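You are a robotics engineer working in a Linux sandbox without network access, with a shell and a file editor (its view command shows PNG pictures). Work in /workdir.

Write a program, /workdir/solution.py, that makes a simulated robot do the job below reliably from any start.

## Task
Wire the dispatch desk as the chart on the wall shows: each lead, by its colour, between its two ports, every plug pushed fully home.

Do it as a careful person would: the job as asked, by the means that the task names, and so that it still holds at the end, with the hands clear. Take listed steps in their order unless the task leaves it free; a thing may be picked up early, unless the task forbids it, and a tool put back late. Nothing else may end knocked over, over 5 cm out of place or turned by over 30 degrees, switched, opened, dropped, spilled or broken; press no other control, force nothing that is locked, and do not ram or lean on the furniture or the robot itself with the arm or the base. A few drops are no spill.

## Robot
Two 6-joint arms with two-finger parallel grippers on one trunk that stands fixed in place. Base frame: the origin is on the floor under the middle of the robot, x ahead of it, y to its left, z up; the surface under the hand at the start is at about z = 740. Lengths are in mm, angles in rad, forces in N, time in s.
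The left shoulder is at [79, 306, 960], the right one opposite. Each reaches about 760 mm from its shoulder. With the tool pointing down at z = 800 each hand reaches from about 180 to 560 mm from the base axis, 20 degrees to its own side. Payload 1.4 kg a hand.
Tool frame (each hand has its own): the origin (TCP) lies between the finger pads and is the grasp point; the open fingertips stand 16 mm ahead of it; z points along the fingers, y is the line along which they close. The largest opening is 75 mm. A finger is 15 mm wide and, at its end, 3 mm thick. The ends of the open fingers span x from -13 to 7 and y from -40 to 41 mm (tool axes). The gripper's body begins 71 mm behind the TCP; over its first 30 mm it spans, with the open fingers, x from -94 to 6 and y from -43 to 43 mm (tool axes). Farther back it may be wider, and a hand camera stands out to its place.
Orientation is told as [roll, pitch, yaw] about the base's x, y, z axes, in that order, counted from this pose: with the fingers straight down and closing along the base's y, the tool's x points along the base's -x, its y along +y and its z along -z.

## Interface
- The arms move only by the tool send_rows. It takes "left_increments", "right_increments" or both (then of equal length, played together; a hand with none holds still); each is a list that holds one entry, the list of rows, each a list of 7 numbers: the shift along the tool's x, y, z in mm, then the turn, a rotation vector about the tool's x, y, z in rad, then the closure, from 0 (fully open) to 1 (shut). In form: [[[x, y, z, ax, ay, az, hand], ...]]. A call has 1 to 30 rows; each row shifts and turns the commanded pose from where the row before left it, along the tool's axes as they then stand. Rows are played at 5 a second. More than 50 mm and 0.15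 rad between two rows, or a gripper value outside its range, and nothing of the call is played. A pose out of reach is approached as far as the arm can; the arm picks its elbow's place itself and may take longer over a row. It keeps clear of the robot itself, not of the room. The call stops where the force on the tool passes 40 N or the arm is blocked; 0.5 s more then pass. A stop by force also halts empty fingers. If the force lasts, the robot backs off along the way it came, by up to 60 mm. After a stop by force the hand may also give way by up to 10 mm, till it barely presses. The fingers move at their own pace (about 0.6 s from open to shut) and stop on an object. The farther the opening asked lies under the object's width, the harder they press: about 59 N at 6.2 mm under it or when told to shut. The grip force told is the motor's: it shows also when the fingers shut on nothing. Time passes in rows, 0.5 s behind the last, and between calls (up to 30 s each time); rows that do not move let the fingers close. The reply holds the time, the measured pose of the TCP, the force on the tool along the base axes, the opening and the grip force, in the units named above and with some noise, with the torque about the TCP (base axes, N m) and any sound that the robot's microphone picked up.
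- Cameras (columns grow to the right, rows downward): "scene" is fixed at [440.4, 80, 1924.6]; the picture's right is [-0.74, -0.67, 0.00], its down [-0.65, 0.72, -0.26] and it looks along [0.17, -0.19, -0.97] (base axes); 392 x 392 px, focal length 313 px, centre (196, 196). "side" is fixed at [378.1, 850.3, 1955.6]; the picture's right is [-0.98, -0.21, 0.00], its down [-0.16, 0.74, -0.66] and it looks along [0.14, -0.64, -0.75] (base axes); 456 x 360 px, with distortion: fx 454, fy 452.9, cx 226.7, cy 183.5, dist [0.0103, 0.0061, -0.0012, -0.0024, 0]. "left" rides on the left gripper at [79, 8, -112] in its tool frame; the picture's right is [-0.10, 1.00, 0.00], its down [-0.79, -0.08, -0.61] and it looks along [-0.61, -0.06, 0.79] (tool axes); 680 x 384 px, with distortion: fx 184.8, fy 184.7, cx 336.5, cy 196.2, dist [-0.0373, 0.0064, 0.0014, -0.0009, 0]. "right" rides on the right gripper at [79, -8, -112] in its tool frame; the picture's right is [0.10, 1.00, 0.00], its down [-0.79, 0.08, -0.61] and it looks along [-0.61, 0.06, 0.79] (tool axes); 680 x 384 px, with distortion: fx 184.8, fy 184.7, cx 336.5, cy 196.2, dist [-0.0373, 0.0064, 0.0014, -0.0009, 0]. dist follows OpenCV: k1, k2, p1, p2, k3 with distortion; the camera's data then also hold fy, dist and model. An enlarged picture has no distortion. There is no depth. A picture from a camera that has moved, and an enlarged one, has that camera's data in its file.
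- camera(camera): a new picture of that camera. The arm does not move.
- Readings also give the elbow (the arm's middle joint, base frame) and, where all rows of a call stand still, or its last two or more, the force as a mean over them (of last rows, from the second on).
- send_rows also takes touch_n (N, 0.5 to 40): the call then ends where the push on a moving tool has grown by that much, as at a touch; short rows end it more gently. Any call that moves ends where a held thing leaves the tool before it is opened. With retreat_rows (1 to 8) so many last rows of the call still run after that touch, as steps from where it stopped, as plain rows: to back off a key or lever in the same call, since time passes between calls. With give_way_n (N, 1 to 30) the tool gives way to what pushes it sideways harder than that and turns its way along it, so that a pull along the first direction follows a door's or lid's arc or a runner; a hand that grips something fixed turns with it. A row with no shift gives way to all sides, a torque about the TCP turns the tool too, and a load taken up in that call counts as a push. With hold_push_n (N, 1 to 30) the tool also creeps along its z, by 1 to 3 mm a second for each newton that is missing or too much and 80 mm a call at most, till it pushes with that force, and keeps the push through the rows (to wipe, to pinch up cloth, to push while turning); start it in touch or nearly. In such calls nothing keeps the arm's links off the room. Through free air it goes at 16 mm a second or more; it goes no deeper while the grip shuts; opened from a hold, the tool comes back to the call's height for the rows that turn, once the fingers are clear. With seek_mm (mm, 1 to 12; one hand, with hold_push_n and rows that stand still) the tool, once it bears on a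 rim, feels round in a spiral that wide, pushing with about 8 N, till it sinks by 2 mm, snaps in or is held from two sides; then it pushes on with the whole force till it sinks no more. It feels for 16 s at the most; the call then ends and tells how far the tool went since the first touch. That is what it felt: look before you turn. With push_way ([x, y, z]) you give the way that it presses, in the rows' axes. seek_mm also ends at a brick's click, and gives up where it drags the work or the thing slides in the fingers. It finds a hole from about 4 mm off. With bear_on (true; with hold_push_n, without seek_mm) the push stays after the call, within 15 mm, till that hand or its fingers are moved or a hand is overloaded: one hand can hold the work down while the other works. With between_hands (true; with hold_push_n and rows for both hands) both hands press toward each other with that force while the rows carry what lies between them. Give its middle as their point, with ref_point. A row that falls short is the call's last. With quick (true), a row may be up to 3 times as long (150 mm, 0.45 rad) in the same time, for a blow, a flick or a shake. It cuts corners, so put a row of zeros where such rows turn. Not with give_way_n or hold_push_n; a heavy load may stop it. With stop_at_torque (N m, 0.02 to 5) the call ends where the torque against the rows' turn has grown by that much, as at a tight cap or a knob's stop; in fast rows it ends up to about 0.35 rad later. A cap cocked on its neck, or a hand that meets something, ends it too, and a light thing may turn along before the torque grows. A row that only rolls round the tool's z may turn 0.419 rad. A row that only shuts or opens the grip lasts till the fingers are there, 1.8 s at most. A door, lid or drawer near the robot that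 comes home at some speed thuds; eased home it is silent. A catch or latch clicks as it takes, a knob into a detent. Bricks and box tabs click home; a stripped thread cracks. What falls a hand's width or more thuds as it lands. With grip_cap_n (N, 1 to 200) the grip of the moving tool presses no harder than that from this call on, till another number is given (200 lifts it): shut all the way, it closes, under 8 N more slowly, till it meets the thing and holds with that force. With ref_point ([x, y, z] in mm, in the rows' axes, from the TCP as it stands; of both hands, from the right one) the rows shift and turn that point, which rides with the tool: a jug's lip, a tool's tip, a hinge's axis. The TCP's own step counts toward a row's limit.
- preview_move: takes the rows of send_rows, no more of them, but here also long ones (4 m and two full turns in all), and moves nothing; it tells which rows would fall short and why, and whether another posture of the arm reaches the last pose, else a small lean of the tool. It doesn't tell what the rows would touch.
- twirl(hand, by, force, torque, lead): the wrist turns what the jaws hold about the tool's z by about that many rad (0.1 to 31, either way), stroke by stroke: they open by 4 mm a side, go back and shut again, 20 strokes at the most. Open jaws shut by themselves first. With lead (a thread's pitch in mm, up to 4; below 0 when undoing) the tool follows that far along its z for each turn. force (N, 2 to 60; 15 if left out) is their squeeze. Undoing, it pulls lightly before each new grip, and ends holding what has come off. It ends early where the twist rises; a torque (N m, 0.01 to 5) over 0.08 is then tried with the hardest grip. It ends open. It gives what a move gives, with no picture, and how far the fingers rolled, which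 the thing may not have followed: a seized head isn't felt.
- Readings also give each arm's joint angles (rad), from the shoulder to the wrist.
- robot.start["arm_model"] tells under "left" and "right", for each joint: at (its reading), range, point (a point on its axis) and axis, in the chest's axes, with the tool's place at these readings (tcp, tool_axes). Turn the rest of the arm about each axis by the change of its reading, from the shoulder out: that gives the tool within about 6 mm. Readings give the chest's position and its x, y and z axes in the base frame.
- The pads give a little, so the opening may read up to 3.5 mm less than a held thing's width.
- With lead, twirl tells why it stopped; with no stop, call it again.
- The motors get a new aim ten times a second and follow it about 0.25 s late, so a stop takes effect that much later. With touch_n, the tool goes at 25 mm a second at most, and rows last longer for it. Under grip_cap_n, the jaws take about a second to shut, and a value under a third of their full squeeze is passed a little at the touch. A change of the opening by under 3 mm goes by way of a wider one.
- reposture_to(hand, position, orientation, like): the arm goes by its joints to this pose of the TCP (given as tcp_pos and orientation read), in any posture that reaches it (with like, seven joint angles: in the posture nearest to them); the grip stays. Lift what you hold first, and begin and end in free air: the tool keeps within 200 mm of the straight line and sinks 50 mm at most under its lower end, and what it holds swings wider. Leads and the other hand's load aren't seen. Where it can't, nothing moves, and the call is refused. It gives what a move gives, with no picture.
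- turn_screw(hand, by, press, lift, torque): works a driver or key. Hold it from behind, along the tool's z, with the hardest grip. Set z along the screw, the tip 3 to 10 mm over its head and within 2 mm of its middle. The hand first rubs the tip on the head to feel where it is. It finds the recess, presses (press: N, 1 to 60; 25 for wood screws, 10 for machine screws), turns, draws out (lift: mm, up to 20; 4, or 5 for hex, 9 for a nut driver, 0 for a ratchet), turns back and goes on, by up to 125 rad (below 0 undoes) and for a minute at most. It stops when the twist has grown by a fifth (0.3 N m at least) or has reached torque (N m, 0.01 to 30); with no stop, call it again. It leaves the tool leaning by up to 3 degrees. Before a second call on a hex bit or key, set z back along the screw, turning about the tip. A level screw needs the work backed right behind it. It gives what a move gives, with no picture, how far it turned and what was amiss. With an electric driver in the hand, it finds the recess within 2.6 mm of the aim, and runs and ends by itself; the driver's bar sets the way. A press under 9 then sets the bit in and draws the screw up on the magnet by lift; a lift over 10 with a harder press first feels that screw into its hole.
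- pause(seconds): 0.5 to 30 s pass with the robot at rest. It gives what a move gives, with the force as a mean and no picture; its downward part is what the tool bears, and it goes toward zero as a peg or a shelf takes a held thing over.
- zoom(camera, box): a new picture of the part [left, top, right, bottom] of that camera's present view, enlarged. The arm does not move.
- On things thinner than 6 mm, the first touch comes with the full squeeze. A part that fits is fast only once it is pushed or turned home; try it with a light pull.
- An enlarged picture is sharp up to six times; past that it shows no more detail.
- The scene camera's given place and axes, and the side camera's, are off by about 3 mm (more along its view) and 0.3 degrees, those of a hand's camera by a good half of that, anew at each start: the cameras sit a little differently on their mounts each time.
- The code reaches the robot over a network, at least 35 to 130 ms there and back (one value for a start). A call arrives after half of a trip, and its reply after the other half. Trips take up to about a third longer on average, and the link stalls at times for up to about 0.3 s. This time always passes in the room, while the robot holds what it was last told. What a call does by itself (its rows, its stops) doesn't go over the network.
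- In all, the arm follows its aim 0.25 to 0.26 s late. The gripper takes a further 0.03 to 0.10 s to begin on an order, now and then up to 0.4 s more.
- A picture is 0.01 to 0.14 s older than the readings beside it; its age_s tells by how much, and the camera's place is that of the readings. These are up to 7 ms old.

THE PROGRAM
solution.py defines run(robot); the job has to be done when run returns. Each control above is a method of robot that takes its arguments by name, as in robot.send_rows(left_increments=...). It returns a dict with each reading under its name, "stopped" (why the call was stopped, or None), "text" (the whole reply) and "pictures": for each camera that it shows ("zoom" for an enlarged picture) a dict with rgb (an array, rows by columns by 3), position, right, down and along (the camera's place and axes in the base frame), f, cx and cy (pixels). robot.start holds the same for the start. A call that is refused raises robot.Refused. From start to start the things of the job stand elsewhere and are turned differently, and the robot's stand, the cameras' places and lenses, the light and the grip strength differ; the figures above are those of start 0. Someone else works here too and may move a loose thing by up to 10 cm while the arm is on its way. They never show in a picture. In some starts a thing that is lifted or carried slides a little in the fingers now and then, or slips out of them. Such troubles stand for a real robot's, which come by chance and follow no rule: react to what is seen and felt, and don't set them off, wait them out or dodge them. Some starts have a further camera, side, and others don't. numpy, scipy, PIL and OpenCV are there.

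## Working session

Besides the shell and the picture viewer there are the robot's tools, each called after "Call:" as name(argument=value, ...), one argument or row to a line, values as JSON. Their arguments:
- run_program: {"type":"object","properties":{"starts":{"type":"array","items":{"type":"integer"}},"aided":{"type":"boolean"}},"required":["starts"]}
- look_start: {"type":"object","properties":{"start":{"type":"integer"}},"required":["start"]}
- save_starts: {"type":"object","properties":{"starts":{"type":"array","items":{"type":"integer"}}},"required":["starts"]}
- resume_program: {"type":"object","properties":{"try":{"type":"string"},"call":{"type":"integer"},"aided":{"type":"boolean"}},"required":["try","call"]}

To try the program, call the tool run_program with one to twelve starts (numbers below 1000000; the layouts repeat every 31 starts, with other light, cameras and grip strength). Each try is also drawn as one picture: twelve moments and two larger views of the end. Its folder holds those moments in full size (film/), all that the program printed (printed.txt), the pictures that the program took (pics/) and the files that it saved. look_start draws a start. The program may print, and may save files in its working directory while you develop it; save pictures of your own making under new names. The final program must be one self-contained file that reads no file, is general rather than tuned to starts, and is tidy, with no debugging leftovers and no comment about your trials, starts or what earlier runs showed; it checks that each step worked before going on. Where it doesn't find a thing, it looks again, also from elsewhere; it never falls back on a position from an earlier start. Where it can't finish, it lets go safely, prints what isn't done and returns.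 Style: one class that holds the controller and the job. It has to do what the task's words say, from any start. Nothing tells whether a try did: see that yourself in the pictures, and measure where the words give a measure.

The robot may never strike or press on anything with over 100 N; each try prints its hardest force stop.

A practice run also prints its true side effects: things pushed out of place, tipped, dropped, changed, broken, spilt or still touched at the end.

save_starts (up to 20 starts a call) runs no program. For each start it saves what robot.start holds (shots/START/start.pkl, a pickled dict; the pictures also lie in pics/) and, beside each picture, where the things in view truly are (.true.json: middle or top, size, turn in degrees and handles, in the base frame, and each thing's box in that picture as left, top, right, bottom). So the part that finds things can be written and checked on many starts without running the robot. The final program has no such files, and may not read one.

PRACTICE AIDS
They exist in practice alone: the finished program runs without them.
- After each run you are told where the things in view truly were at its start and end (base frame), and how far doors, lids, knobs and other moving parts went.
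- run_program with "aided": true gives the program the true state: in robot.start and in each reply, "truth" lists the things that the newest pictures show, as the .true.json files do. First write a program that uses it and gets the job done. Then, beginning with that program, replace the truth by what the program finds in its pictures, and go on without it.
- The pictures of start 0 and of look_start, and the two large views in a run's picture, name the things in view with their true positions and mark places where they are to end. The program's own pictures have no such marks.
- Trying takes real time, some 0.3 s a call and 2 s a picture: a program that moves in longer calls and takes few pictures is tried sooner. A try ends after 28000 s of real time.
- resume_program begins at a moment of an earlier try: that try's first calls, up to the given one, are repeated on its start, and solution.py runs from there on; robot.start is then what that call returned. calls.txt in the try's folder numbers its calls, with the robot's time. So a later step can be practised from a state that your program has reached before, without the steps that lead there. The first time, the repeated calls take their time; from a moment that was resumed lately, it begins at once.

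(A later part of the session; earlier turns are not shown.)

```bash
cd /workdir && sed -n 1,140p solution.py && grep -nE "open\(|truth|pickle|imwrite|\.save\(|^class |^def " solution.py
```

```text
"""Wires the dispatch desk: finds each plug, carries it to its port and pushes it home."""

import re
from functools import lru_cache
from itertools import combinations, permutations, product
from types import SimpleNamespace as Record

import cv2
import numpy as np
from scipy import ndimage
from scipy.sparse.csgraph import dijkstra, minimum_spanning_tree
from scipy.spatial.distance import cdist
from scipy.spatial.transform import Rotation

DESK = 740.0
HANDS = ("left", "right")
UP = np.array([0.0, 0.0, 1.0])
TOOL_DOWN = np.diag([-1.0, 1.0, -1.0])


# ------------------------------------------------------------------------------ poses and cameras

def pose(rotation=None, place=(0, 0, 0)):
    """A rigid pose as a 4 x 4 matrix."""
    result = np.eye(4)
    if rotation is not None:
        result[:3, :3] = rotation
    result[:3, 3] = place
    return result


def inverse(frame):
    return pose(frame[:3, :3].T, -frame[:3, :3].T @ frame[:3, 3])


def apply(frame, points):
    return np.asarray(points, float) @ frame[:3, :3].T + frame[:3, 3]


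def turn(vector):
    return cv2.Rodrigues(np.asarray(vector, float))[0]


def turn_vector(rotation):
    return Rotation.from_matrix(rotation).as_rotvec()


def about(axis, degrees):
    return turn(np.eye(3)["xyz".index(axis)] * np.radians(degrees))


def wrap(degrees):
    return (degrees + 180.0) % 360.0 - 180.0


def heading(frame):
    """The direction of a frame's x axis seen from above, in degrees."""
    return np.degrees(np.arctan2(frame[1, 0], frame[0, 0]))


def flat(x, y, yaw, z=DESK):
    return pose(about("z", yaw), (x, y, z))


def shifted(frame, shift):
    return pose(frame[:3, :3], frame[:3, 3] + shift)


def nudged(frame, twist):
    """The frame shifted and turned about its own origin, both along the outer axes."""
    return pose(turn(twist[3:]) @ frame[:3, :3], frame[:3, 3] + twist[:3])


def twist_between(start, goal):
    return np.r_[goal[:3, 3] - start[:3, 3], turn_vector(goal[:3, :3] @ start[:3, :3].T)]


def spread(millimetres, degrees):
    """Standard deviations of a twist."""
    return np.r_[np.ones(3) * millimetres, np.ones(3) * np.radians(degrees)]


def camera_pose(picture):
    axes = np.column_stack([picture["right"], picture["down"], picture["along"]])
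    return pose(Rotation.from_matrix(axes).as_matrix(), picture["position"])


def project(picture, points):
    """Pixel coordinates (array indices) of points given in the camera's frame."""
    depth = np.maximum(points[..., 2], 1.0)
    x, y = points[..., 0] / depth, points[..., 1] / depth
    if "dist" in picture:
        k1, k2, p1, p2, k3 = picture["dist"]
        r2 = np.minimum(x * x + y * y, 9.0)
        gain = 1 + r2 * (k1 + r2 * (k2 + r2 * k3))
        x, y = (x * gain + 2 * p1 * x * y + p2 * (r2 + 2 * x * x),
                y * gain + p1 * (r2 + 2 * y * y) + 2 * p2 * x * y)
    return np.stack([picture["cx"] - 0.5 + picture["f"] * x,
                     picture["cy"] - 0.5 + picture.get("fy", picture["f"]) * y], -1)


def in_picture(picture, pixels, margin=1.0):
    rows, columns = picture["rgb"].shape[:2]
    return ((pixels >= margin) & (pixels <= np.array([columns, rows]) - 1 - margin)).all(-1)


def sample(image, pixels, interpolation=cv2.INTER_LINEAR):
    """The image's values at a two-dimensional array of pixel coordinates."""
    pixels = np.clip(pixels, -9, 9999).astype(np.float32)
    return cv2.remap(image, pixels[..., 0], pixels[..., 1], interpolation,
                     borderMode=cv2.BORDER_REPLICATE)


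def blur(image, sigma):
    return cv2.GaussianBlur(image, (0, 0), sigma)


def solve(residual, start, steps, rounds=6, robust=0):
    """Gauss-Newton; the first `robust` residuals count less where they are large.

    Returns the solution and its information matrix.
    """
    x = np.array(start, float)
    for _ in range(rounds):
        error = residual(x)
        slopes = np.column_stack([(residual(x + step) - error) / step.sum()
                                  for step in np.diag(steps)])
        weight = np.ones(len(error))
        weight[:robust] = 1 / (1 + (error[:robust] / 2) ** 2)
        information = slopes.T @ (weight[:, None] * slopes)
        x -= np.linalg.solve(information, slopes.T @ (weight * error))
    return x, information


# ----------------------------------------------------------------------------- the devices' fronts
# A device's frame lies on the desk under the middle of its front, with x pointing into the device.
# A port is (label, distance to the right of the middle, kind of plug). Greys are those of the
# front, its lettering and its vents.

DEVICES = {
23:def pose(rotation=None, place=(0, 0, 0)):
32:def inverse(frame):
36:def apply(frame, points):
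40:def turn(vector):
44:def turn_vector(rotation):
48:def about(axis, degrees):
52:def wrap(degrees):
56:def heading(frame):
61:def flat(x, y, yaw, z=DESK):
65:def shifted(frame, shift):
69:def nudged(frame, twist):
74:def twist_between(start, goal):
78:def spread(millimetres, degrees):
83:def camera_pose(picture):
88:def project(picture, points):
102:def in_picture(picture, pixels, margin=1.0):
107:def sample(image, pixels, interpolation=cv2.INTER_LINEAR):
114:def blur(image, sigma):
118:def solve(residual, start, steps, rounds=6, robust=0):
176:def label_outlines(text):
190:def box_outline(x, z, width, height):
195:def front_drawing(name, density):
231:def on_front(right, up):
236:def front_view(picture, device_in_camera, density, margins=(0, 0)):
246:def pixel_size(picture, device_in_camera):
252:def detail(image):
257:def front_pattern(name):
267:def find_fronts(picture, names, planes, reach):
287:def peak_offset(before, at, after):
291:def match_marks(picture, name, device_in_camera, reach, with_vents):
324:def front_marks(picture, name, device_in_camera):
351:def build_arm(model, chest):
369:def arm_chain(arm, angles):
385:def joint_angles(arm, tool):
400:def joint_torques(arm, angles, force, point=(0, 0, 0)):
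406:def joint_errors(arm, angles, errors):
418:def joint_room(arm, angles):
423:def leaning(place, yaw, lean):
428:def corners(*ranges):
437:def hand_shape(opening):
446:def hand_points(arm, tool, opening):
452:def clearance(points, boxes):
475:def ramp(values, zero, one):
479:def desk_colour(rgb):
493:def likeness(balanced, colour):
510:def plug_parts(kind):
537:def plug_outline(picture, kind, plug_in_camera, spacing=1.0):
561:def prepared(picture, camera, colour, desk):
567:def seen_at(view, image, points):
576:def grid(*ranges):
581:def outline_scores(view, kind, plug, shifts):
590:def search_plug(view, kind, guesses, shifts, count=1):
599:def outline_edges(view, kind, plug, reach):
628:def fit_plug(view, kind, prior, deviations):
654:def turned(middle, yaw, pitch=0.0, roll=0.0):
659:def lying(kind, place, yaw, pitch=0.0, roll=0.0):
665:def middle_of(plug):
669:def attitude(plug):
675:def desk_points(low, high):
681:def cast(camera, points):
687:def fit_lying(view, kind, guesses, shifts, count=3):
702:def fit_tilted(view, level_fit):
714:def find_lying(view, kind, points, allowed):
728:def body_rim(kind):
741:def rim_scores(view, plug, places, normals, shifts):
752:def rear_scores(view, kind, face, shifts):
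758:def rear_faces(view, kind, prior):
772:def fit_held(view, earlier, kind, prior):
801:def find_fingertip(view, tip):
814:def find_cable(like, points):
822:def along_cable(spots, start):
830:def lead_pieces(own, rest):
838:def follow_lead(labels, passable, inland):
858:def same_plug(one, other):
863:def grasp_on(height, yaw, lean, at):
899:class DeskWiring:
2293:def run(robot):
```

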